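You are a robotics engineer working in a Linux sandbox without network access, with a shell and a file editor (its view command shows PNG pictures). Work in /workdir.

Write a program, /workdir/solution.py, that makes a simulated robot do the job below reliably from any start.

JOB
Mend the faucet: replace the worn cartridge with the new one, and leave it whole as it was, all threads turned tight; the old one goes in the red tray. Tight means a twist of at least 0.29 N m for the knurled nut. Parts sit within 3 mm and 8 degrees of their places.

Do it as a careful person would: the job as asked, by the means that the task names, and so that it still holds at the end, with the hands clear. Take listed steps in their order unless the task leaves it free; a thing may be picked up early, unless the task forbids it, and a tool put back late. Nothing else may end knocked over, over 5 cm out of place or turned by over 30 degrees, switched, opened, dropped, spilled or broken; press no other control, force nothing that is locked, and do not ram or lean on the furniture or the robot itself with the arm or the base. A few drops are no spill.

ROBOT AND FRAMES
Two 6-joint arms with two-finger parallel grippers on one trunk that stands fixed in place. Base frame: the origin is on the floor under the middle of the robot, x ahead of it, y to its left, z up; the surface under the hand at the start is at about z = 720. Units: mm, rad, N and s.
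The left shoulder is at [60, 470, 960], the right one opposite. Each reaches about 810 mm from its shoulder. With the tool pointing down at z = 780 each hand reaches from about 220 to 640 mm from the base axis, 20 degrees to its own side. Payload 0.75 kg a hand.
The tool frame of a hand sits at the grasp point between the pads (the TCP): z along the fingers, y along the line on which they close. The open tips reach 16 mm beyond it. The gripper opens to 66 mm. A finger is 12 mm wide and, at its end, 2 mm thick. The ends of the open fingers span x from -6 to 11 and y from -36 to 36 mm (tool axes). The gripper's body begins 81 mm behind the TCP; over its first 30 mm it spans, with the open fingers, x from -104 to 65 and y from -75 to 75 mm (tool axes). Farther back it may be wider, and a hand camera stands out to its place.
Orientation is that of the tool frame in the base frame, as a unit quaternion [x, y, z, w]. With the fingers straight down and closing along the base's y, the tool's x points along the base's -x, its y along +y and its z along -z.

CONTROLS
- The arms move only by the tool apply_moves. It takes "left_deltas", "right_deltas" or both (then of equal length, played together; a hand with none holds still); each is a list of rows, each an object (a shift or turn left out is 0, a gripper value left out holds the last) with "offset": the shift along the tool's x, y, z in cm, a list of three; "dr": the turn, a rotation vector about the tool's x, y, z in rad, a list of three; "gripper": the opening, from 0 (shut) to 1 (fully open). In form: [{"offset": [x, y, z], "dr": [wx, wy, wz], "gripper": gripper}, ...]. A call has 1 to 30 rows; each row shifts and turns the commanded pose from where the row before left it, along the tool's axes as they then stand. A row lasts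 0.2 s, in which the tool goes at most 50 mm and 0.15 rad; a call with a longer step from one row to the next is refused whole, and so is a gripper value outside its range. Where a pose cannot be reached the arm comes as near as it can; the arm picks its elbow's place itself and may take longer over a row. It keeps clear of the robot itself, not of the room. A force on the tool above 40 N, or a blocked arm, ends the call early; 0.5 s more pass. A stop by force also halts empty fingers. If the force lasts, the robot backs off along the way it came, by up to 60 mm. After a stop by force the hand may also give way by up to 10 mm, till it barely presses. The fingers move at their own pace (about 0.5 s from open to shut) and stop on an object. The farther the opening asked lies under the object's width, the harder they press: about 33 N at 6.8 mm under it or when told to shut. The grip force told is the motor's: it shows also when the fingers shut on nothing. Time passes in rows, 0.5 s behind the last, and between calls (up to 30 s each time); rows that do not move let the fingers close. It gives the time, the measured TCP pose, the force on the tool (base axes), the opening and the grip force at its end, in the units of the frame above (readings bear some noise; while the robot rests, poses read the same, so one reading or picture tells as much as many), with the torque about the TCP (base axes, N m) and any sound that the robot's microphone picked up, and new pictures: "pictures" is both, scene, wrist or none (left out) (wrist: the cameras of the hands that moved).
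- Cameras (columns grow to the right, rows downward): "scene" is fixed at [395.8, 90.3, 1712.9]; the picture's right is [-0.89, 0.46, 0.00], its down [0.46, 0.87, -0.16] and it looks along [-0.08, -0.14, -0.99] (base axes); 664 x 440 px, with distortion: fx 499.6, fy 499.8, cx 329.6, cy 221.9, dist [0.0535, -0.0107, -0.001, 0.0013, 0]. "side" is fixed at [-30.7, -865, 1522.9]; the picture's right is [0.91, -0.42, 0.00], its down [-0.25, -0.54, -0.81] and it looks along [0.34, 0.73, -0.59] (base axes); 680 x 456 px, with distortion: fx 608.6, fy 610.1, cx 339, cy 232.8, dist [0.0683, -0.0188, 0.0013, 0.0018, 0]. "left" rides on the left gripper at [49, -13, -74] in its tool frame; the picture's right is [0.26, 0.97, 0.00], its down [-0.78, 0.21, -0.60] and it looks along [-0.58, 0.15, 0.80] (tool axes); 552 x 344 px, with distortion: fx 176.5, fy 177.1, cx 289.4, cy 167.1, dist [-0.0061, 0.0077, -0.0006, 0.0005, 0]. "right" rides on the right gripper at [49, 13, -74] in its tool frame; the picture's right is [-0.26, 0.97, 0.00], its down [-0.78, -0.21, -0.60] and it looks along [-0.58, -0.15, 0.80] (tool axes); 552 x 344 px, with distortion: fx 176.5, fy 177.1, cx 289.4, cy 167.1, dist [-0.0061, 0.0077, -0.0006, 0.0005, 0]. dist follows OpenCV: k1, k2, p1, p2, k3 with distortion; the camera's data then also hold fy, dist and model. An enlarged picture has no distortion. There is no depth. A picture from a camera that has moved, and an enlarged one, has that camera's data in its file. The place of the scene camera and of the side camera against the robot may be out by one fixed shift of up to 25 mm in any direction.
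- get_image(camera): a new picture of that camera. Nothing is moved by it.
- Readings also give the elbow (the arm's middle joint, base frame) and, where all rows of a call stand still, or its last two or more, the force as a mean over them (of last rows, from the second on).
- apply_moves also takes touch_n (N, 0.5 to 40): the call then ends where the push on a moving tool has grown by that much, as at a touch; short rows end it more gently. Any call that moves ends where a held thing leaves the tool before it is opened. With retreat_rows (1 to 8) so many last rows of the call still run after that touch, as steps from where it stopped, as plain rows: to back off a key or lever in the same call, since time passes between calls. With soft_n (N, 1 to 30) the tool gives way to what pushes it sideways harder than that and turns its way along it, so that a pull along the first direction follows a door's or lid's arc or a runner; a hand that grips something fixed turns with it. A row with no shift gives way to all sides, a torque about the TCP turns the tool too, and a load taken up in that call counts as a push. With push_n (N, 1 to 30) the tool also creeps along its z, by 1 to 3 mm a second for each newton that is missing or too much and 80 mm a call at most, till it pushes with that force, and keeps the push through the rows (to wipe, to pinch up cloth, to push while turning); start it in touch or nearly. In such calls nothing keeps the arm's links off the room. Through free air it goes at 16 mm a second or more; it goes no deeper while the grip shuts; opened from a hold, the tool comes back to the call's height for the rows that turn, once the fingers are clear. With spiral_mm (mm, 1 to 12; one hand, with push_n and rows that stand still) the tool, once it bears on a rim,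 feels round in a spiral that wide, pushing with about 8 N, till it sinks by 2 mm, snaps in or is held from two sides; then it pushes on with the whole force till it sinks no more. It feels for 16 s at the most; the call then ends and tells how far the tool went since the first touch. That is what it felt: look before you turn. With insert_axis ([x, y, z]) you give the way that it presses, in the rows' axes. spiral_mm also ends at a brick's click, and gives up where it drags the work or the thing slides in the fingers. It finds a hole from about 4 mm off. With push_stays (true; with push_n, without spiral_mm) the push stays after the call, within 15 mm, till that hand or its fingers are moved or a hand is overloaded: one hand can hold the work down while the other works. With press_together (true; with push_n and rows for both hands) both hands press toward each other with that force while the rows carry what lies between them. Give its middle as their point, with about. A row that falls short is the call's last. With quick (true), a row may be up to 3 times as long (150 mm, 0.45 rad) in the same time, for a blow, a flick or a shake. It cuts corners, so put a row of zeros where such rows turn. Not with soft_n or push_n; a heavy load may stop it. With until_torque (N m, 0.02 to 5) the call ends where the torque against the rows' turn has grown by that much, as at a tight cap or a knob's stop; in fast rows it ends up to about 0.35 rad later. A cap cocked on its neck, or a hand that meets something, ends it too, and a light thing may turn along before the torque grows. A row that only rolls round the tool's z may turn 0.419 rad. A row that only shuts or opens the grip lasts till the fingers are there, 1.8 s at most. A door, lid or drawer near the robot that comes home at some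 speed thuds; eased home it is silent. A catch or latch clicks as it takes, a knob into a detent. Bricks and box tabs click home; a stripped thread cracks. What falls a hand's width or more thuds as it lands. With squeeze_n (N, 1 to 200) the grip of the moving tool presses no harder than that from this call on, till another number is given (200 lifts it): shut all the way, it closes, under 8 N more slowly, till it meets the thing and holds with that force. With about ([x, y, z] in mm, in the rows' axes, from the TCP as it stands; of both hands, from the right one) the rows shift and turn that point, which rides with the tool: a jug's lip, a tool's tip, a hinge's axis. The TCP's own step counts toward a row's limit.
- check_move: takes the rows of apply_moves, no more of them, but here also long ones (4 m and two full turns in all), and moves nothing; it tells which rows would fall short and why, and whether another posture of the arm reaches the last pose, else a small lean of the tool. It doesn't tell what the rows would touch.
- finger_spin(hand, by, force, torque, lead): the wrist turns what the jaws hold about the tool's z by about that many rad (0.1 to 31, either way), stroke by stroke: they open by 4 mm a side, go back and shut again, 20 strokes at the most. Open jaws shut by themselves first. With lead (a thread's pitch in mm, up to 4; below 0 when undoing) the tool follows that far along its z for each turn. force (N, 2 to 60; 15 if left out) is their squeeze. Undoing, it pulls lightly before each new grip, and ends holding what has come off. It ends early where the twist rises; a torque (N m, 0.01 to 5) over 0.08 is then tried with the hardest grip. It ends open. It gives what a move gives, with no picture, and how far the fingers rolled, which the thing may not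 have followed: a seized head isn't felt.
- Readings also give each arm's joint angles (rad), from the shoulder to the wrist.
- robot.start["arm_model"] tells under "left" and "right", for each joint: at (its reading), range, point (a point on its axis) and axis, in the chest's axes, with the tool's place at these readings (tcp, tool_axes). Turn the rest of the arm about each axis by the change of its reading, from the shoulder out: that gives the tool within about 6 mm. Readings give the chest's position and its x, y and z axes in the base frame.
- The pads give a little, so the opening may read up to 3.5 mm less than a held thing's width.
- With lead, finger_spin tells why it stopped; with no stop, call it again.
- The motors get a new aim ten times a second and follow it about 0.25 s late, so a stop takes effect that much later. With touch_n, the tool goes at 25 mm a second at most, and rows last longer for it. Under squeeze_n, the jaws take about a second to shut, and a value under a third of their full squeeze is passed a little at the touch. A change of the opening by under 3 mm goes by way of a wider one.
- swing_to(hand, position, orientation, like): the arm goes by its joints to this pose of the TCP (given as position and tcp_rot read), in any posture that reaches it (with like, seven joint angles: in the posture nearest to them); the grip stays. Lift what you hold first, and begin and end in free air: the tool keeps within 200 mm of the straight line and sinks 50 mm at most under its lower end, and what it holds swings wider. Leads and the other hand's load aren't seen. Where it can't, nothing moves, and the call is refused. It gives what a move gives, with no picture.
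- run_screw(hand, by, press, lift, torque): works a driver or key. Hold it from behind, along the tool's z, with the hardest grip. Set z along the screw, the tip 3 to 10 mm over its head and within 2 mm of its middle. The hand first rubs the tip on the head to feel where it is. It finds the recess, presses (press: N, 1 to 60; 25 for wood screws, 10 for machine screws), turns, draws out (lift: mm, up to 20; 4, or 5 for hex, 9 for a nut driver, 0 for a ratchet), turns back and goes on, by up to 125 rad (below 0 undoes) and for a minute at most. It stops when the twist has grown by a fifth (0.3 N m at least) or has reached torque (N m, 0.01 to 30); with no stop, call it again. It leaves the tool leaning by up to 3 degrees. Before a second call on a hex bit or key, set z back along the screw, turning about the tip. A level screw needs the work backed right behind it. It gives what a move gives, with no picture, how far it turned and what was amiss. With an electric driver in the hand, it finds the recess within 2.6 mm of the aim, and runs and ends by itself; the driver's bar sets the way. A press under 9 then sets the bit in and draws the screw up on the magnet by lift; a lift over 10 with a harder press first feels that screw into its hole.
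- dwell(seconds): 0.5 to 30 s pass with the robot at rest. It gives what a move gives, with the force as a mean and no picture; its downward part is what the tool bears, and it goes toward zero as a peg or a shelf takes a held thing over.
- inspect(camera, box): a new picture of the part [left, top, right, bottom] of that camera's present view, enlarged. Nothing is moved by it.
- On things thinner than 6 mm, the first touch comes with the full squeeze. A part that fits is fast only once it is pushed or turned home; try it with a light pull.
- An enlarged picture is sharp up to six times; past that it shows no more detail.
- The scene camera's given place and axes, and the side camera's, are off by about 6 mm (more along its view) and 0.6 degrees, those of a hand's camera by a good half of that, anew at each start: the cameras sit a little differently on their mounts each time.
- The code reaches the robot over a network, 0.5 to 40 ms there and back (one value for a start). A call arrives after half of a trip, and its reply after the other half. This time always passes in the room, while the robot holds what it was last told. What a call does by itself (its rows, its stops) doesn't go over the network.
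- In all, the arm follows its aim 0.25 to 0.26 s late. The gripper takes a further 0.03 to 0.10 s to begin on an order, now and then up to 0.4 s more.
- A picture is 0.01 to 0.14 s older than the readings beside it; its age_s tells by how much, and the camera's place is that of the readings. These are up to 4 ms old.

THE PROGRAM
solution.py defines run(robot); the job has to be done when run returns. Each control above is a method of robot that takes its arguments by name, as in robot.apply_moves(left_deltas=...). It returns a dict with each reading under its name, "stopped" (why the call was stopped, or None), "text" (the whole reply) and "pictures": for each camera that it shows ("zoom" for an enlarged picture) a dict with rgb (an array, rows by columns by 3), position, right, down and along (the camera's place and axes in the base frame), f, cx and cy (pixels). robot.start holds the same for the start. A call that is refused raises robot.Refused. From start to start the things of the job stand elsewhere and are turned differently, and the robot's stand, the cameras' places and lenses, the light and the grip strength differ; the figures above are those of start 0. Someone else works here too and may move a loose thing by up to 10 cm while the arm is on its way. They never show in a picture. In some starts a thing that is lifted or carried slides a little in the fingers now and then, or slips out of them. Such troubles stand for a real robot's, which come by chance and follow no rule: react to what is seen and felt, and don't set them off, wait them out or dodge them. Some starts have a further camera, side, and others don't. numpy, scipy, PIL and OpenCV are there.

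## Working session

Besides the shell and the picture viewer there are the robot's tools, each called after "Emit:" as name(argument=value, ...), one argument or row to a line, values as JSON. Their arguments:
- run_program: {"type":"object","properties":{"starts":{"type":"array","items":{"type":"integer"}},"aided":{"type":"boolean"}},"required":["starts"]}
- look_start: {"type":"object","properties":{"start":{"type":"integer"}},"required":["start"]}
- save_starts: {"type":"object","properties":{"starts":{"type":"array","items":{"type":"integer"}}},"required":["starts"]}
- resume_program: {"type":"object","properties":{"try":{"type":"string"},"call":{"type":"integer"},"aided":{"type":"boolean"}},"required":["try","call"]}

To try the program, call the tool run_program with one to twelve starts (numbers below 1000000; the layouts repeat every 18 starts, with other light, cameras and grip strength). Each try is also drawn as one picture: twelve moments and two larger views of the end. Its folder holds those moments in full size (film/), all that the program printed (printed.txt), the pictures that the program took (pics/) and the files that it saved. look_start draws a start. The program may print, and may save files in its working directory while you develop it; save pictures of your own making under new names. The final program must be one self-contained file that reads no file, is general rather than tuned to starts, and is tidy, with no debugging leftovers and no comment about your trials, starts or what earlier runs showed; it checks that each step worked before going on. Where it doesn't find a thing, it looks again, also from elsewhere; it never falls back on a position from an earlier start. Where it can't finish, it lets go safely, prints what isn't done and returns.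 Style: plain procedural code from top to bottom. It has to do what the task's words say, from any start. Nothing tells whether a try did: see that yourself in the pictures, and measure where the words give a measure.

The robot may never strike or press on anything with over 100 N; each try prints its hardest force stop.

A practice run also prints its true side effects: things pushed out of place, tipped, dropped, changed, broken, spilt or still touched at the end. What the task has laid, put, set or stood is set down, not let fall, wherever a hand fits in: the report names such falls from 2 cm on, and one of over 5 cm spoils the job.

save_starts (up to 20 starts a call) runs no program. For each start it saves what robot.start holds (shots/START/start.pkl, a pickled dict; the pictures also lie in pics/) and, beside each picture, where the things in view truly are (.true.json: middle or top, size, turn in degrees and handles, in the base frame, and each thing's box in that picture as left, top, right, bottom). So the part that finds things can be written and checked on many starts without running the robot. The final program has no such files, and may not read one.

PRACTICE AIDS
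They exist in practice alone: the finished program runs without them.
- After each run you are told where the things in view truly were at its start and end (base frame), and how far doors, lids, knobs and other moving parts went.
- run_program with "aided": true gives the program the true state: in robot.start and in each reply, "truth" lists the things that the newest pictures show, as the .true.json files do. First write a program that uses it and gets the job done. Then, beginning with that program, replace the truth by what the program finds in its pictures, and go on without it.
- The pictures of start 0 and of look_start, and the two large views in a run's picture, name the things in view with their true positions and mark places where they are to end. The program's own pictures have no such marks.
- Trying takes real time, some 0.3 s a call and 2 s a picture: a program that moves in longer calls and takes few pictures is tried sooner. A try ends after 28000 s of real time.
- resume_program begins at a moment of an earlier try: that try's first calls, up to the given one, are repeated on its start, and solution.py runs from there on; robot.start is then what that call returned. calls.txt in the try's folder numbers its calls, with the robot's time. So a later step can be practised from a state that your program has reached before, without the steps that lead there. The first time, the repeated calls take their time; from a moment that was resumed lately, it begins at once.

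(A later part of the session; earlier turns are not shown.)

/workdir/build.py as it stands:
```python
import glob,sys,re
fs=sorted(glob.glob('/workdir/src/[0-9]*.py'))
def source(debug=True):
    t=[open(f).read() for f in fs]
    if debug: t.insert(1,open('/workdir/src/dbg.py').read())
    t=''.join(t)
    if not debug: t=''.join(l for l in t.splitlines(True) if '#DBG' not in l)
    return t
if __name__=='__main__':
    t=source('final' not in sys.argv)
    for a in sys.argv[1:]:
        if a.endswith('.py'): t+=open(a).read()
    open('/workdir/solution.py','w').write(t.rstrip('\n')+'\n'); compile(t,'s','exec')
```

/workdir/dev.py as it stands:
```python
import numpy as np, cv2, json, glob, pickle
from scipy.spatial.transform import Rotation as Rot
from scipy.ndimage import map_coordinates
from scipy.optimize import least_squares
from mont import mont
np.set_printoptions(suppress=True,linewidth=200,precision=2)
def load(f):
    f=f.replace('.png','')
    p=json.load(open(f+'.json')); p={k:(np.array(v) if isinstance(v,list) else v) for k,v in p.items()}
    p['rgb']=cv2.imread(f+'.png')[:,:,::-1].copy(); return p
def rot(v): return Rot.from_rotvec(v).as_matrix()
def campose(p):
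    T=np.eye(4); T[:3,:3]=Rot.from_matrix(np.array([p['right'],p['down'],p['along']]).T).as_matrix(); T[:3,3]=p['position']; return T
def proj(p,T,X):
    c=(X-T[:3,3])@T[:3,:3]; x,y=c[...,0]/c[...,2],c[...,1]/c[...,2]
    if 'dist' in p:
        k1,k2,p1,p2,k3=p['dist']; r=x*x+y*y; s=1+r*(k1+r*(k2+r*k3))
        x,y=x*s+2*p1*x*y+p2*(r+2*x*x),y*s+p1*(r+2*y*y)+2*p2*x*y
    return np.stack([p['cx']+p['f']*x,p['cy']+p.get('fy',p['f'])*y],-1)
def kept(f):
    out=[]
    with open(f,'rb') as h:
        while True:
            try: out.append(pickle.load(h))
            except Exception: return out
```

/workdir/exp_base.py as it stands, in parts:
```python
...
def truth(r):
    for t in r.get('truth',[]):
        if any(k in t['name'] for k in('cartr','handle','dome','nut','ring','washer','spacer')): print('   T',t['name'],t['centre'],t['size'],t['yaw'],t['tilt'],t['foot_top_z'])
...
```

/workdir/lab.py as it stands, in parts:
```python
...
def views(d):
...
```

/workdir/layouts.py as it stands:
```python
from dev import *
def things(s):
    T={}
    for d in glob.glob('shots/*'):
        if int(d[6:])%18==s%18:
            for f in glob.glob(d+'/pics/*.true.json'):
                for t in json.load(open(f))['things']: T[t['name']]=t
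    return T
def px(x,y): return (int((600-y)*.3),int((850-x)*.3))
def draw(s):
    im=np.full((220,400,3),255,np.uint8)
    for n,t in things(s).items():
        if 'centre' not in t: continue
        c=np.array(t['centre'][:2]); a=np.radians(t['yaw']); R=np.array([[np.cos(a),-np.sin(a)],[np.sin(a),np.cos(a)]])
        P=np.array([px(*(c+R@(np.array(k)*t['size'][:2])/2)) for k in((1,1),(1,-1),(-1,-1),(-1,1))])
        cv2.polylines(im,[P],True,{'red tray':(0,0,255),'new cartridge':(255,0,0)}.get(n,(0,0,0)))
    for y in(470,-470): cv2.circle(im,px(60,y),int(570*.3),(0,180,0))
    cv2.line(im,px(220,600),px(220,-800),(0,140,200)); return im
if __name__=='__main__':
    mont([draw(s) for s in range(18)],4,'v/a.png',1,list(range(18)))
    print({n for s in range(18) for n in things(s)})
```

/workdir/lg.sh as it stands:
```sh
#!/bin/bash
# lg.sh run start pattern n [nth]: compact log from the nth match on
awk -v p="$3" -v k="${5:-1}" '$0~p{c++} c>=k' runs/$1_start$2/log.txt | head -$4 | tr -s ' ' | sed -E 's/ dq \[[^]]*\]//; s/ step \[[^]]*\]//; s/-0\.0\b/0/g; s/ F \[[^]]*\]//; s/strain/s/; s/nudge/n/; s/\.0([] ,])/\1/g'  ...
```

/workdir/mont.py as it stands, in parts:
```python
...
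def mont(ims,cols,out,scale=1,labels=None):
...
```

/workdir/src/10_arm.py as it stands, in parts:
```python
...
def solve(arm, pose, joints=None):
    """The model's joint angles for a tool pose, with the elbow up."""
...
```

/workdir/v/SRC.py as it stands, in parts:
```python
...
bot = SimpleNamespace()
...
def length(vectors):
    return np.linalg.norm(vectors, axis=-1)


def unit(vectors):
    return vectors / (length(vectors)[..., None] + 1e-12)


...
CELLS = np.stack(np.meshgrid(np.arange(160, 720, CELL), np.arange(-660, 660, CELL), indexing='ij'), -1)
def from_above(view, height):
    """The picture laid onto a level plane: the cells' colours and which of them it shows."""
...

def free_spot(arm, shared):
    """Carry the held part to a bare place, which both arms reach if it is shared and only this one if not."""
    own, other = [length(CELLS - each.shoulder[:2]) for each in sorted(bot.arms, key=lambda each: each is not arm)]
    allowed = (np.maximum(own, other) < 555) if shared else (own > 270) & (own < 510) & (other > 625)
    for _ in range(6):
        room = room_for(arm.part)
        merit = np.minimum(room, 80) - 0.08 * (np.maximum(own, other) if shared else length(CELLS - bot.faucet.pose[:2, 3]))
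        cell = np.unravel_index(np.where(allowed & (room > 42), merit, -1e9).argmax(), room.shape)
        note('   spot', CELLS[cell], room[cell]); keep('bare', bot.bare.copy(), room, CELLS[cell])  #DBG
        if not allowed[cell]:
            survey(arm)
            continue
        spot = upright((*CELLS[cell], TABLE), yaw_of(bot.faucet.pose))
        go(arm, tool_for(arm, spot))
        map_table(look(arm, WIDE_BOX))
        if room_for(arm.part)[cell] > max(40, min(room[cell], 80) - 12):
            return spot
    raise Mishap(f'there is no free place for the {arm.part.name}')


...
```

```bash
cd /workdir && echo S5; grep -v "^  File\|^    [a-z~]*(\|nudge\|~~\|\^^" runs/023_start5/log.txt | tail -12 | tr -s ' ' | cut -c1-330; echo S8; ./lg.sh 023 8 " spot " 30 3| cut -c1-150 | head -24; echo S16; grep -B3 -A1 STOP runs/023_start16/log.txt | tr -s ' ' | cut -c1-420 | head -24
```

```text
S5
 . 127.1 r 2 [445.3 -77.9 889.7] dq [-0.1 -10.2 -0.0 -0.0 -0.9 0.0] lag [1 52 9 0 -4 3] F [19 19 -2] 0.02 w 41.9 33.1 
 crept [-0.6 -0.6 -3.7 -0.7 0.7 0.0] strain 0.0
 crept [0.0 0.0 -2.7 0.0 0.0 0.0] strain 0.0
 . 129.2 r 6 [446.4 -77.8 922.5] dq [0.4 -17.3 -78.3 -4.8 90.8 0.0] lag [1 52 15 -5 -8 3] F [2 3 1] 0.01 w 0.0 25.3 STOP stopped in row 6 (right hand): the held thing left the tool; the commanded pose is now the measured one {'stopped in row 6 (right hand)': 'the held thing left the tool; the commanded pose is now the measured o
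 set_aim 129.9 [0 23 3 0 4 0] 
Traceback (most recent call last):
<run_path>.Mishap: the handle slipped out of the fingers

S8
 spot [505 -489] 76.9
 . 213.4 r 6 [507.3 -487.7 921.1] lag [2 3 16 1 -5 -4] -0.04 w 48.1 33.1 
 travel [-0.3 -0.8 0.9 -0.2 0 0]
 set_aim 214.2 [2 3 16 1 -6 -4] 
 spot [238 -138] 60.0
 . 218.5 r 18 [240.3 -137.7 921.9] lag [-7 1 16 0 -2 0] 0 w 48.1 32.9 
 travel [-1.8 1.6 0.1 0.2 0.1 0]
 set_aim 219.2 [-6 3 12 0 1 0] 
 spot [241 -261] 61.55
 . 221.5 r 8 [242 -258 923.3] lag [3 32 -6 -2 6 -1] -0.02 w 48.1 33 
 travel [-0.1 -1.2 -1.3 -0.2 0 -0.2]
 set_aim 222.3 [2 31 -5 -1 6 -1] 
 . 224 r 5 [243.3 -259.6 922.1] lag [-1 0 -3 4 4 -7] -0.01 w 48.1 33.3 
 travel [-1.4 0.4 -0.1 -0.2 0.1 -0.2]
 set_aim 224.7 [-1 0 -3 4 3 -3] 
 held 37 dome q 0.85 [-0.1 -0.1 0.2 0 -0.1 0.1]
 see 37 dome q 0.85 [241.6 -261.3 893.1 -0.2 -0.3 48.9] TRUE [238, -257, 911] -86 0 [891, 930]
 . 228.3 r 14 [241.4 -259.3 773.9] lag [4 -3 0 -3 2 8] 0 w 48.1 33 
 travel [0.4 0.1 0.3 0.1 0.2 -0.2]
== put_down right dome 228.3 [241 -261 720 0 0 1]
 held 38 dome q 0.68 [0 0 0.1 -0.1 0.2 -0.1]
 see 38 dome q 0.68 [239.3 -261.5 744.5 0.1 0.2 49.2] TRUE [238, -260, 764] -86 1 [744, 784]
 settled [1.7 0.5 -4.5 0.2 -0.1 -0.1] 0
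 n [1.7 0.5 -42.5 0.2 -0.1 -0.1] rise -3 s 0.0
S16
 nudge [0.6 -0.6 5.9 -0.5 -0.6 -0.3] rise 4.0 step [-0.1 -6.9 0.5 -0.1 1.4 -3.9] strain 1.51
 . 326.2 l 3 [442.5 7.2 835.9] dq [-2.1 9.1 -26.2 -2.4 26.6 0.0] lag [-2 81 -24 0 20 1] F [-20 25 -19] 0.02 w 44.2 32.7 
 nudge [0.3 -2.9 3.6 -1.0 -0.8 -0.4] rise 4.0 step [1.9 -15.2 17.1 0.1 -14.2 -3.4] strain 4.49
 . 327.8 l 3 [442.0 5.1 834.6] dq [2.0 -22.8 49.9 2.3 -41.4 -1.0] lag [-2 74 9 2 -7 4] F [19 -24 5] 0.04 w 44.2 32.8 STOP stopped in row 3 (left hand): the force on the tool passed its limit at 40 N (the readings are from after the stop); the commanded pose is now the measured one {'stops so far': '1, the hardest at 40 N', 'stopped in row 3 (left hand)': 'the force on the tool passed its limit at 40 N (the readings a
 set_aim 328.6 [0 30 -3 0 5 0] 
--
 nudge [0.7 -0.5 4.9 -0.2 -0.3 -0.3] rise 4.0 step [-0.2 -5.3 -2.7 0.0 3.5 -3.3] strain 0.0
 . 331.1 l 3 [442.0 4.9 834.9] dq [-0.0 6.1 -13.5 -0.0 8.9 -2.0] lag [1 54 12 0 -8 5] F [-14 19 -18] -0.01 w 44.2 33.3 {'stops so far': '1, the hardest at 40 N'}
 nudge [0.6 -0.5 4.5 -0.3 -0.4 -0.1] rise 4.0 step [-0.2 -5.3 -2.7 0.0 3.8 -1.9] strain 0.0
 . 332.1 l 3 [441.8 5.1 835.4] dq [-1.0 -0.8 -0.0 3.0 1.5 2.0] lag [0 59 15 3 -10 9] F [6 -7 -1] 0.06 w 44.2 33.5 STOP stopped in row 3 (left hand): the force on the tool passed its limit at 40 N (the readings are from after the stop); the commanded pose is now the measured one {'stops so far': '2, the hardest at 40 N', 'stopped in row 3 (left hand)': 'the force on the tool passed its limit at 40 N (the readings are 
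 set_aim 332.8 [0 17 13 0 -10 0] 
 nudge [-0.7 0.7 1.3 0.3 -0.1 -0.3] rise 1.75 step [0.1 -2.4 -1.2 0.0 6.0 -4.0] strain 0.0
 . 334.1 l 2 [442.0 5.2 836.1] dq [-1.1 3.3 0.3 3.7 6.4 0.0] lag [-2 55 15 3 -10 4] F [6 -7 1] 0.03 w 44.2 32.9 STOP stopped in row 2 (left hand): the force on the tool passed its limit at 40 N (the readings are from after the stop); the commanded pose is now the measured one {'stops so far': '3, the hardest at 40 N', 'stopped in row 2 (left hand)': 'the force on the tool passed its limit at 40 N (the readings are fr
 set_aim 334.8 [0 28 1 0 3 0] 
--
 nudge [0.5 -0.5 3.4 -0.1 -0.7 -0.4] rise 3.91 step [0.2 -6.4 -0.2 -0.7 2.3 -4.6] strain 0.4
 . 337.2 l 2 [442.2 4.9 836.0] dq [0.8 0.7 -1.3 -1.7 0.5 -2.0] lag [0 66 -7 -1 4 7] F [-8 9 -13] 0.05 w 44.2 32.9 {'stops so far': '3, the hardest at 40 N'}
 nudge [0.5 -0.4 3.4 -0.1 -0.6 -0.2] rise 3.92 step [-0.1 -5.4 -2.3 -0.1 3.9 -3.0] strain 1.7
 . 338.4 l 2 [442.2 5.3 836.0] dq [-0.4 -10.5 21.2 -0.1 -13.0 -2.0] lag [0 61 16 -1 -13 8] F [20 -24 6] 0.06 w 44.2 32.7 STOP stopped in row 2 (left hand): the force on the tool passed its limit at 40 N (the readings are from after the stop); the commanded pose is now the measured one {'stops so far': '4, the hardest at 40 N', 'stopped in row 2 (left hand)': 'the force on the tool passed its limit at 40 N (the readin
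 set_aim 339.2 [0 30 -3 0 6 0] 
 nudge [0.4 -0.5 3.4 -0.1 -0.5 -0.1] rise 3.94 step [0.0 -5.3 -2.6 0.0 4.0 -1.6] strain 0.0
 . 340.8 l 3 [442.0 5.4 835.9] dq [-0.1 -13.0 26.3 -0.0 -16.3 0.0] lag [0 41 26 0 -15 2] F [20 -25 6] 0.04 w 44.2 33.1 STOP stopped in row 3 (left hand): the force on the tool passed its limit at 40 N (the readings are from after the stop); the commanded pose is now the measured one {'stops so far': '5, the hardest at 40 N', 'stopped in row 3 (left hand)': 'the force on the tool passed its limit at 40 N (the readings
 set_aim 341.6 [-1 28 0 2 4 0] 
 nudge [0.4 -0.5 3.5 0.1 -0.5 -0.2] rise 3.95 step [0.1 -5.3 -2.7 -0.1 4.2 -2.1] strain 0.0
```

```bash
cd /workdir && echo S8; ./lg.sh 023 8 "put_down right nut" 9 | cut -c1-150;  ./lg.sh 023 17 "put_down right nut" 13 | cut -c1-150 | tail -6; echo S16;  awk '/== pick_up left dome/{c=1} c' runs/023_start16/log.txt | awk '/ON nut/{n++} n>=5' | head -28 | grep -v nudge | tr -s ' ' | sed -E 's/ dq \[[^]]*\]//' | cut -c1-120; echo S8;  awk '/ON nut/{n++} n>=5' runs/023_start8/log.txt | head -44 | grep -v nudge | tr -s ' ' | sed -E 's/ dq \[[^]]*\]//; s/ F \[[^]]*\]//' | cut -c1-120; ls runs/023_start5/film
```

```text
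S8
== put_down right nut 360.5 [229 -135 720 0 0 0.8]
 held 48 nut q 0.88 [0 0 -0.1 0 0 -0.7]
 see 48 nut q 0.88 [228.6 -135.6 751.6 0.1 -0.1 64] TRUE [229, -134, 764] -7 0 [750, 778]
 settled [0.4 0.6 -11.6 -0.1 -0.1 -0.7] 0
 crept [0.4 0.6 -49.6 -0.1 -0.1 -0.7] s -3.59
Traceback (most recent call last):
 File "solution.py", line 1301, in run
 take_off(part)
 ~~~~~~~~^^^^^^
Traceback (most recent call last):
 File "solution.py", line 1301, in run
S16
 ON nut [0.2 -0.1 94.0 -0.2 0.3 107.8]
 . 316.9 l 3 [441.4 7.5 833.0] lag [-4 53 -26 2 22 -2] F [-10 11 -4] -0.03 w 60.9 0.0 
 . 317.6 l 1 [441.4 7.4 833.3] lag [-4 53 -28 2 20 -7] F [-7 11 -4] -0.05 w 60.9 0.0 
 . 318.4 l 1 [440.9 7.9 832.8] lag [-5 47 -14 2 12 -11] F [13 -15 -1] 0.0 w 60.9 0.1 
 settled [-0.4 -0.2 3.3 0.3 0.1 0.3] 3
 . 319.8 l 1 [440.2 7.3 832.6] lag [-4 46 -10 2 9 -5] F [15 -18 0] -0.05 w 44.2 33.2 
 . 320.6 l 1 [440.2 7.4 832.6] lag [-1 23 10 2 -2 0] F [16 -21 5] 0.03 w 44.2 32.9 
 . 322.5 l 7 [442.4 4.6 833.5] lag [0 23 8 0 -5 -11] F [11 -16 4] -0.05 w 44.2 33.0 
 . 323.9 l 4 [442.2 4.5 833.3] lag [0 75 -29 1 16 -7] F [-11 14 -16] -0.11 w 44.2 33.2 
 . 325.1 l 3 [442.0 5.0 833.5] lag [0 65 2 2 -5 -2] F [-4 4 -16] 0.0 w 44.2 33.1 
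 . 326.2 l 3 [442.5 7.2 835.9] lag [-2 81 -24 0 20 1] F [-20 25 -19] 0.02 w 44.2 32.7 
 . 327.8 l 3 [442.0 5.1 834.6] lag [-2 74 9 2 -7 4] F [19 -24 5] 0.04 w 44.2 32.8 STOP stopped in row 3 (left hand): the
 set_aim 328.6 [0 30 -3 0 5 0] 
 . 329.9 l 4 [441.9 5.0 834.6] lag [0 43 23 0 -13 3] F [26 -30 -3] 0.06 w 44.2 32.7 {'stops so far': '1, the hardest at 
 . 331.1 l 3 [442.0 4.9 834.9] lag [1 54 12 0 -8 5] F [-14 19 -18] -0.01 w 44.2 33.3 {'stops so far': '1, the hardest at
 . 332.1 l 3 [441.8 5.1 835.4] lag [0 59 15 3 -10 9] F [6 -7 -1] 0.06 w 44.2 33.5 STOP stopped in row 3 (left hand): the
 set_aim 332.8 [0 17 13 0 -10 0] 
S8
 ON nut [0.1 0.1 94.0 -0.1 -0.2 -156.5]
 . 321.3 r 1 [393.6 -137.9 834.6] lag [-2 20 7 0 1 -2] -0.02 w 60.8 0.1 
 . 322.1 r 1 [393.8 -137.8 834.6] lag [-1 21 6 0 -2 1] -0.01 w 60.8 0.1 
 . 322.8 r 1 [394.0 -137.7 834.5] lag [0 21 5 1 -7 3] -0.02 w 60.8 0.1 
 . 323.5 r 1 [392.8 -139.2 833.7] lag [1 22 7 0 -8 7] -0.08 w 60.8 0.0 
 . 324.3 r 1 [392.8 -139.5 833.7] lag [2 22 6 0 -4 3] -0.06 w 60.8 0.2 
 . 325.0 r 1 [393.0 -139.7 833.8] lag [3 23 5 -2 -1 6] -0.05 w 60.8 0.1 
 settled [0.5 0.2 2.2 0.5 -0.5 0.0] 6
 . 326.5 r 1 [393.1 -139.6 833.8] lag [3 23 5 -2 -1 6] -0.1 w 44.3 33.4 
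 . 327.2 r 1 [393.1 -139.6 833.8] lag [0 20 7 0 0 0] -0.03 w 44.3 32.6 
 . 329.2 r 7 [398.3 -140.1 834.3] lag [-2 21 5 -4 -7 15] 0.02 w 44.3 33.1 
 . 330.6 r 4 [398.0 -140.5 834.6] lag [-2 46 7 -4 -13 6] -0.12 w 44.3 32.8 
 . 331.8 r 3 [398.0 -140.6 834.6] lag [-2 53 11 -4 -21 2] -0.03 w 44.3 33.4 
 . 332.9 r 3 [396.7 -142.0 834.9] lag [-2 60 13 -4 -17 2] -0.13 w 44.3 33.3 
 . 334.1 r 3 [395.4 -142.8 835.3] lag [-3 65 16 -2 -10 1] -0.14 w 44.3 33.2 
 . 335.2 r 3 [395.0 -142.9 835.4] lag [-3 72 20 0 -4 1] -0.06 w 44.3 33.1 
 crept [3.7 3.1 5.0 0.7 -1.0 0.0] strain 5.75
 . 335.9 r 1 [395.2 -142.8 834.9] lag [0 21 7 0 -2 -1] 0.0 w 44.3 33.1 
 . 337.3 r 4 [396.7 -140.7 835.4] lag [0 22 4 2 -2 7] 0.02 w 44.3 32.8 
 . 338.6 r 4 [396.5 -140.8 836.0] lag [0 46 6 2 -8 4] 0.04 w 44.3 32.9 
 . 339.8 r 3 [396.6 -140.9 837.9] lag [0 48 10 2 -15 2] -0.01 w 44.3 32.9 
 . 340.7 r 2 [396.4 -141.0 839.4] lag [0 53 10 2 -17 0] 0.01 w 44.3 32.8 
 . 341.7 r 2 [395.1 -142.7 842.7] lag [-1 52 10 2 -4 -2] -0.03 w 44.3 32.9 
 crept [1.8 2.1 -1.3 0.5 -0.5 -0.1] strain 1.06
 spot [538.0 -555.0] 79.88
 . 343.9 r 8 [396.0 -143.0 922.9] lag [-2 48 19 0 -10 3] 0.01 w 44.3 32.6 
 travel [-0.9 0.3 -0.9 -0.2 0.3 0.3]
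 . 348.1 r 18 [538.6 -556.1 918.6] lag [4 6 20 -3 -4 7] -0.04 w 44.3 33.1 
 travel [1.0 -0.6 3.4 0.1 -0.5 0.1]
00_0s.png
01_11s.png
02_27s.png
03_36s.png
04_48s.png
05_59s.png
06_72s.png
07_87s.png
08_101s.png
09_108s.png
10_121s.png
11_130s.png
```

```bash
cd /workdir && python3 - <<'E'
from lab import *
V,get=views('runs/023_start8'); n=max(V)
ims=[cv2.imread(sorted(glob.glob(f'runs/023_start{s}/film/*'))[-1]) for s in (8,5)]+[get(n).image[:,:,::-1].astype(np.uint8),get(n-2).image[:,:,::-1].astype(np.uint8)]
mont(ims,2,'v/a.png')
# platform edge from the fixed cameras of start 0
P=[load('start0/pics/000_'+c) for c in('scene','side')]
def plane(p,a,b):
    T=campose(p); d=[T[:3,:3]@[(u-p['cx'])/p['f'],(v-p['cy'])/p['f'],1] for u,v in(a,b)]; n=unit(np.cross(*d)); return n,n@T[:3,3]
A=[plane(P[0],(256,10),(516,430)),plane(P[1],(152,119),(335,450))]
for y in(-300,0,300): print(y,np.linalg.solve([[n[0],n[2]] for n,c in A],[c-n[1]*y for n,c in A]))
E
```

```text
-300 [217.51 637.  ]
0 [205.68 658.03]
300 [193.86 679.06]
```

View /workdir/v/a.png

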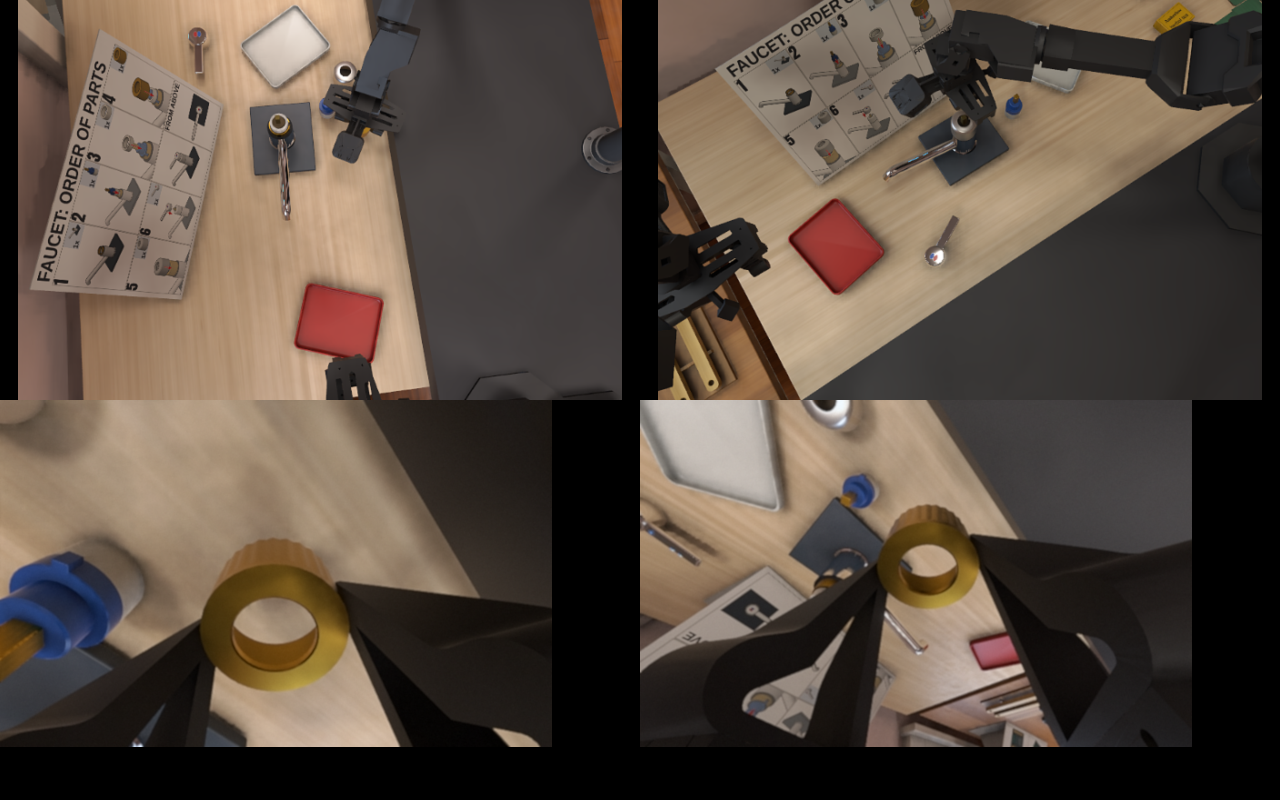

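```bash
cd /workdir && python3 - <<'E'
from lab import *
V,get=views('runs/023_start8'); n=max(V)
def plane(T,f,c,a,b):
    d=[T[:3,:3]@[(u-c[0])/f,(v-c[1])/f,1] for u,v in(a,b)]; n=unit(np.cross(*d)); return n,n@T[:3,3]
v1,v2=get(n),get(n-2)
A=[plane(v1.pose,v1.focal,v1.centre,(365,0),(480,198)),plane(v2.pose,v2.focal,v2.centre,(267,0),(376,137))]
for y in(-200,-100): print(y,np.linalg.solve([[n[0],n[2]] for n,c in A],[c-n[1]*y for n,c in A]))
for nm,B in (('w1',A[0]),('w2',A[1]),('w2b',plane(v2.pose,v2.focal,v2.centre,(283,0),(386,138)))): print(nm,[round((B[1]-B[0][1]*-150-B[0][2]*z)/B[0][0]) for z in (720,800,833,880)])
p=load('start0/pics/000_side'); B=plane(campose(p),p['f'],(p['cx'],p['cy']),(152,119),(335,450)); print([round((B[1]-B[0][1]*-150-B[0][2]*z)/B[0][0]) for z in (720,800,833,880)])
print(bot.arms[0].points, v1.pose[:3,3], v2.pose[:3,3])
E
for d in runs/02[03]_*; do awk '/== put_down/{h=$4" "$(NF-5)" "$(NF-4)} /crept/&&h{printf "%s z%s; ", h, $4; h=""}' $d/log.txt | tr -d '['; done | tr ';' '\n' | awk '$2<300{printf "%s;",$0}'
```

```text
-200 [193.93 834.03]
-100 [184.84 804.74]
w1 [164, 184, 193, 205]
w2 [185, 189, 190, 192]
w2b [174, 180, 183, 187]
[190, 167, 157, 144]
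[[  60.1  470.   911.7]
 [  60.1  470.   959.8]
 [ 148.4  305.1 1201.8]
 [ 241.2  131.7 1237.9]
 [ 287.6   45.  1256. ]
 [ 286.1   47.2 1056.2]] [ 197.48 -167.76  849.68] [ 198.56 -169.85  996.69]
 dome 256.0 -198.0 z-15.5; worn 271.0 0.0 z-13.4; dome 292.0 -240.0 z-16.0; worn 283.0 36.0 z-16.6; handle 283.0 153.0 z-14.1; new 259.0 0.0 z-14.6; dome 298.0 114.0 z-15.4; dome 256.0 -126.0 z-15.7; worn 250.0 -30.0 z-14.0; dome 238.0 -132.0 z-20.9; nut 241.0 -261.0 z-33.3; dome 259.0 -273.0 z-18.8; dome 298.0 -222.0 z-18.6; worn 268.0 39.0 z-19.6; dome 298.0 114.0 z-17.5; handle 268.0 -285.0 z-18.1; nut 244.0 -147.0 z-39.0; handle 274.0 -267.0 z-16.6; worn 271.0 42.0 z-17.0; dome 241.0 -261.0 z-21.1; nut 229.0 -135.0 z-49.6; dome 259.0 -147.0 z-17.6; worn 256.0 0.0 z-15.6; ;
```

```bash
cd /workdir && grep -B2 STOP runs/023_start11/log.txt | tr -s ' ' | cut -c1-150; grep -c " spot " runs/023_*/log.txt | tr '\n' ' '; python3 - <<'E'
from lab import *
ims=[]
for s in (8,17):
    d=f'runs/023_start{s}'; V,get=views(d); B=kept(d+'/bare.pkl'); N=[n for n in V if V[n][5][-1]=='free_spot']
    for (bare,room,c),n in list(zip(B,N))[:5]:
        v=get(n); col,sh=from_above(v,0); im=np.dstack([bare*90]*3).astype(np.uint8); im[sh]=(col[sh].clip(0,255)[:,::-1])
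        k=B.index((bare,room,c)) if 0 else [i for i,b in enumerate(B) if b[0] is bare][0]; after=B[min(k+1,len(B)-1)][0]
        im[after&~ndimage.binary_erosion(after)]=(255,0,255); im[length(CELLS-c)<6]=(0,255,0); ims.append(im[::-1,::-1][:,190:])
mont(ims,5,'v/a.png',1.25)
E
```

```text
 . 321.9 r 4 [490.3 -85.8 833.9] dq [0.5 -0.9 -0.2 -3.5 7.2 -5.0] lag [-2 52 13 -4 -15 0] F [6 4 -14] -0.08 w 44.2 33.1 
 nudge [0.7 1.3 5.4 0.4 -0.1 -0.3] rise 4.0 step [0.6 -5.5 -2.7 0.0 2.6 4.8] strain 0.0
 . 323.4 r 3 [488.2 -87.4 833.7] dq [0.4 0.6 -0.2 0.1 13.4 -2.0] lag [-2 58 16 -3 -5 -6] F [21 19 5] -0.01 w 44.2 32.6 STOP stopped in row 3 (right ha
--
 crept [0.0 0.0 -32.7 0.0 0.0 0.0] strain -1.22
 feel 5 [1.9 -1.0 97.7 -0.1 0.5 -1.0]
 . 671.3 r 30 [490.1 -87.3 864.0] dq [2.6 29.9 16.1 6.8 -15.8 33.0] lag [-5 18 7 0 -17 41] F [19 16 5] -0.03 w 8.1 32.6 STOP stopped in row 27 (right 
runs/023_start1/log.txt:4 runs/023_start11/log.txt:6 runs/023_start16/log.txt:4 runs/023_start17/log.txt:6 runs/023_start3/log.txt:5 runs/023_start5/log.txt:0 runs/023_start8/log.txt:7 runs/023_start9/log.txt:7 
```

View /workdir/v/a.png

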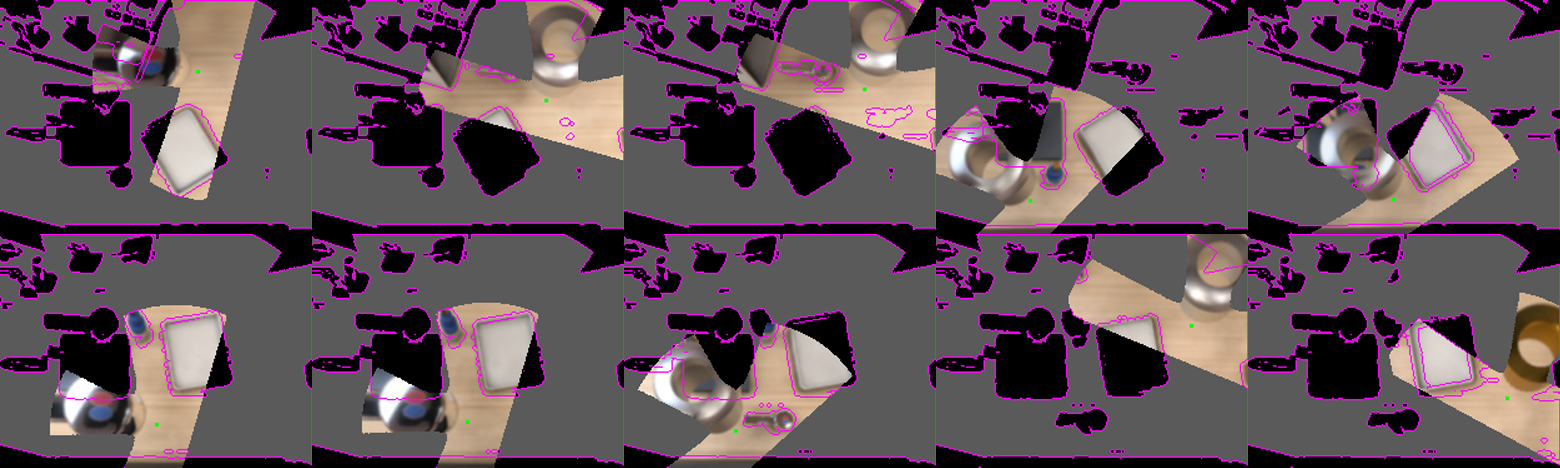

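```bash
cd /workdir && for s in 3 9 11; do grep -E "^== lower|feel" runs/023_start$s/log.txt | tr -s ' ' | tr '\n' ';'; echo; done; ./lg.sh 023 11 "== lower right new" 60 | sed -E 's/ w [0-9.]+ [0-9.]+//; s/\{.*\}//' | cut -c1-130 | sed -n '10,38p'; cat runs/02[03]_*/log.txt | grep "held " | tr -d '[]' | awk '{if ($(NF-5)^2+$(NF-3)^2>2 || $(NF-1)^2>6) print}' | tr -s ' ' | tr '\n' ';'
```

```text
== lower right new cartridge 638.8; feel 3 [0.4 -0.6 65.2 0.4 0.8 0.2];== lower right ring 715.5; feel 3 [0.5 0.2 101.9 0.3 0.4 47.8];
== lower right new cartridge 598.2; feel 3 [-0.3 -0.8 65.9 0.9 1.0 0.2];== lower right ring 663.3; feel 3 [0.1 0.9 102.0 0.2 0.1 54.1];
== lower right new cartridge 627.9; feel 3 [2.6 -0.2 97.8 -0.2 0.2 -0.7]; feel 5 [1.9 -1.0 97.7 -0.1 0.5 -1.0]; feel 8 [-2.9 -1.3 66.0 1.4 1.5 -2.7];== lower right ring 716.4; feel 3 [0.2 -0.3 102.0 0.6 0.6 43.9];
 travel [-0.8 0.5 2.6 0.2 0 0.1]
 settled [-1.2 0.3 -2.4 -0.2 0.3 0.1] 0
 n [-3 -1.3 -43.9 -1.5 1.8 0.1] rise -5 s 0.0
 . 640.1 r 3 [491.9 -88.9 938.9] lag [0 9 10 1 -2 0] 0 
 n [-1.4 0.4 -38.9 -0.8 1.1 0.1] rise -5 s 0.0
 . 641.2 r 3 [492.5 -88.3 933.3] lag [-2 15 0 1 1 -1] 0.02 
 n [-1.4 0.2 -33.3 -0.5 0.7 0.1] rise -5 s 0.0
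 . 642.5 r 4 [491.4 -88.6 921.1] lag [-2 7 14 2 -6 1] 0.05 
 n [0.8 1.4 -21.1 0.2 -0.2 0.2] rise -5 s 0.0
 . 643.6 r 3 [491.9 -87.9 912.4] lag [-3 12 17 2 -8 2] 0.09 
 n [0.6 0.9 -12.5 0.5 -0.5 0.2] rise -5 s 0.0
 . 645 r 4 [491.9 -87 904.6] lag [-2 15 -2 1 3 0] 0.02 
 n [0.9 0.4 -4.7 0.7 -0.7 -0.1] rise -5 s 0.0
 . 646.3 r 4 [491.4 -87.4 892.7] lag [-1 22 -20 1 18 0] 0.02 
 crept [2.2 1.5 7.1 1.3 -1.4 -0.1] s 0.0
 held 87 new cartridge q 0.86 [0.5 0.2 -1.2 -0.1 -0.2 0]
 see 87 new cartridge q 0.86 [485.1 -88.5 824.2 1.2 1.3 -1.6] TRUE [489, -89, 863] -93 2 [824, 901]
 see 87 faucet q 0.92 [487.3 -87.2 719.8 0 0 -1.8] TRUE [494, -34, 770] -93 0 [720, 820]
 crept [2.2 1.3 1.9 1.2 -1.2 -0.2] s 0.0
 n [2.2 1.3 1.9 1.2 -1.2 -0.2] rise 0 s 0.0
 . 647.3 r 1 [492.1 -87.3 887.3] lag [0 30 -18 -1 14 -1] 0 
 n [1.4 1.4 7.4 1.2 -1 -0.1] rise 0 s 0.0
 . 648 r 1 [492.2 -87.2 887.3] lag [0 34 -25 -2 23 -2] 0.07 
 n [1.2 1.2 7.4 1.1 -0.9 -0.1] rise 0 s 0.0
 . 648.7 r 1 [492.5 -87.3 886.9] lag [-1 25 -5 0 10 -3] 0.08 
 n [0.4 0.7 7.8 0.6 -0.6 0] rise 0 s 0.0
 . 649.4 r 1 [492.4 -87.3 887] lag [-2 27 -10 -1 15 -3] 0.08 
 settled [0.4 0.7 7.8 0.6 -0.5 0] 3
 crept [0.4 0.7 5.3 0.6 -0.5 0] s 0.0
 held 25 handle q 0.77 2.3 0.1 -0.7 0.1 -0.1 0.4; held 34 dome q 0.85 1.2 0.8 -1.6 -0.0 -0.3 0.3; held 47 nut q 0.75 -1.2 2.5 1.0 0.1 0.0 1.2; held 65 worn cartridge q 0.75 -3.4 -0.1 4.4 -0.1 0.9 -0.3; held 95 ring q 0.88 -1.8 -0.3 -0.0 -0.0 0.7 -0.6; held 25 handle q 0.74 -0.2 -1.2 -1.7 0.0 2.3 -2.2; held 48 nut q 0.8 3.2 -2.5 -0.7 0.2 -3.8 -0.8; held 55 ring q 0.85 -1.2 0.5 -1.6 -0.1 0.5 0.6; held 66 worn cartridge q 0.74 -3.1 -0.4 1.0 0.1 3.7 -0.2; held 68 worn cartridge q 0.85 2.7 0.0 -0.3 -0.0 -3.5 0.2; held 93 new cartridge q 0.81 2.7 -0.5 -0.8 0.5 -0.1 -0.6; held 111 nut q 0.83 -1.6 -0.2 -0.7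 -0.0 -0.1 -0.7; held 134 handle q 0.79 -1.7 -0.2 -0.3 0.1 -0.2 0.1; held 25 handle q 0.78 0.9 -1.0 -1.9 0.4 0.7 -0.5; held 28 handle q 0.8 -0.7 0.0 0.4 0.1 2.7 -0.3; held 34 dome q 0.89 0.3 0.1 -2.4 0.1 -0.1 0.2; held 48 nut q 0.9 1.4 -0.8 -0.7 0.1 0.1 0.3; held 55 ring q 0.89 0.3 0.8 -2.2 -0.2 1.1 0.2; held 58 ring q 0.6 2.4 -0.4 4.9 0.0 -1.1 -0.3; held 59 ring q 0.87 -2.5 0.5 7.0 0.1 2.9 0.9; held 67 worn cartridge q 0.62 1.1 0.2 6.6 -0.2 -8.2 1.0; held 68 worn cartridge q 0.6 -1.7 0.0 3.8 -0.2 3.3 -0.3; held 137 handle q 0.72 0.9 0.6 -1.8 -0.1 -0.0 0.7; held 28 handle q 0.48 -2.9 0.3 0.5 -0.1 -8.4 1.2; held 25 handle q 0.76 2.5 -1.0 -1.5 0.1 0.5 -0.5; held 28 handle q 0.79 -0.7 -0.1 1.0 0.1 2.7 1.0; held 49 nut q 0.85 1.7 1.4 -0.4 -0.1 -0.5 -0.5; held 69 worn cartridge q 0.83 -0.4 -0.2 1.4 0.0 0.1 -0.1; held 25 handle q 0.71 -0.3 -1.2 -0.6 0.1 -3.1 -0.5; held 27 handle q 0.65 -1.9 -0.3 0.9 0.0 -4.9 0.6; held 28 handle q 0.74 1.5 0.0 -0.6 0.1 5.9 1.3; held 49 nut q 0.81 2.0 -1.6 0.3 0.2 -4.9 -3.6; held 24 handle q 0.73 -1.5 -0.5 0.4 0.0 -0.1 -1.5; held 24 handle q 0.74 0.8 -0.7 -4.4 -0.0 -0.7 -1.4; held 32 dome q 0.85 -0.7 -0.4 -1.3 -0.0 -0.5 -0.3; held 44 nut q 0.83 2.6 -2.6 0.4 -0.2 -0.8 1.0; held 27 handle q 0.67 -1.0 0.1 1.7 0.2 1.9 1.0; held 24 handle q 0.76 -1.9 -0.7 0.4 0.2 -3.5 0.2; held 26 handle q 0.6 -1.4 -0.2 0.7 -0.0 -4.9 -0.0; held 27 handle q 0.73 0.3 -0.1 0.7 0.1 7.7 1.6; held 47 nut q 0.87 1.4 -2.0 3.3 0.1 -0.8 -2.5; held 24 handle q 0.52 -1.7 1.2 2.1 0.1 -2.1 3.7; held 27 handle q 0.72 2.0 0.7 -2.7 -0.1 2.5 -0.3; held 44 nut q 0.85 -4.1 0.9 4.5 -0.2 -0.2 0.6;
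```

```bash
cd /workdir && cat > d5.py <<'E'
from lab import *
from layouts import things
def inside(t,m):
    a=np.radians(t['yaw']); u=(CELLS-t['centre'][:2])@np.array([[np.cos(a),-np.sin(a)],[np.sin(a),np.cos(a)]]); return (np.abs(u)<np.array(t['size'][:2])/2+m).all(-1)
for s in (1,3,5,8,9,11,16,17):
    V,get=views(f'runs/023_start{s}'); T={}
    for n in V: T.update({k:t for k,t in V[n][4].items() if k not in T})
    for kind in ('survey','free_spot'):
        R=[];L=[]
        for n in [n for n in V if V[n][5][-1]==kind]:
            v=get(n); c,sh=from_above(v,0); free=sh&(CELLS[...,0]>250)&(CELLS[...,0]<600)&(np.abs(CELLS[...,1])<(430 if s==16 else 600))
            if kind!='survey': free&=((CELLS-v.tool[:2,3])@v.tool[:2,0]>-15)
            for t in list(T.values())+list(v.truth.values()):
                if 'centre' in t: free&=~inside(t,60)
            if free.sum()<100: continue
            logs=np.log(c); slope=np.hypot(*np.gradient(logs,axis=(0,1))).max(-1); ch=logs-np.median(logs[free],0)
            R.append([np.percentile(x[free],99.5) for x in (slope,np.ptp(ch,axis=-1),ch[...,2]-ch[...,0],np.abs(ch.mean(-1)))])
            lf=sh&inside(T['faucet leaflet'],-15)
            if lf.sum()>300 and kind=='survey': L.append(np.median((ch[...,2]-ch[...,0])[lf]))
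        if R: print(s,kind,(np.max(R,0)*100).round(),np.array(L),end=' | ')
    print()
E
python3 d5.py
```

```text
Traceback (most recent call last):
  File "/workdir/d5.py", line 14, in <module>
    if 'centre' in t: free&=~inside(t,60)
                             ~~~~~~^^^^^^
  File "/workdir/d5.py", line 4, in inside
    a=np.radians(t['yaw']); u=(CELLS-t['centre'][:2])@np.array([[np.cos(a),-np.sin(a)],[np.sin(a),np.cos(a)]]); return (np.abs(u)<np.array(t['size'][:2])/2+m).all(-1)
                 ~^^^^^^^
KeyError: 'yaw'
```

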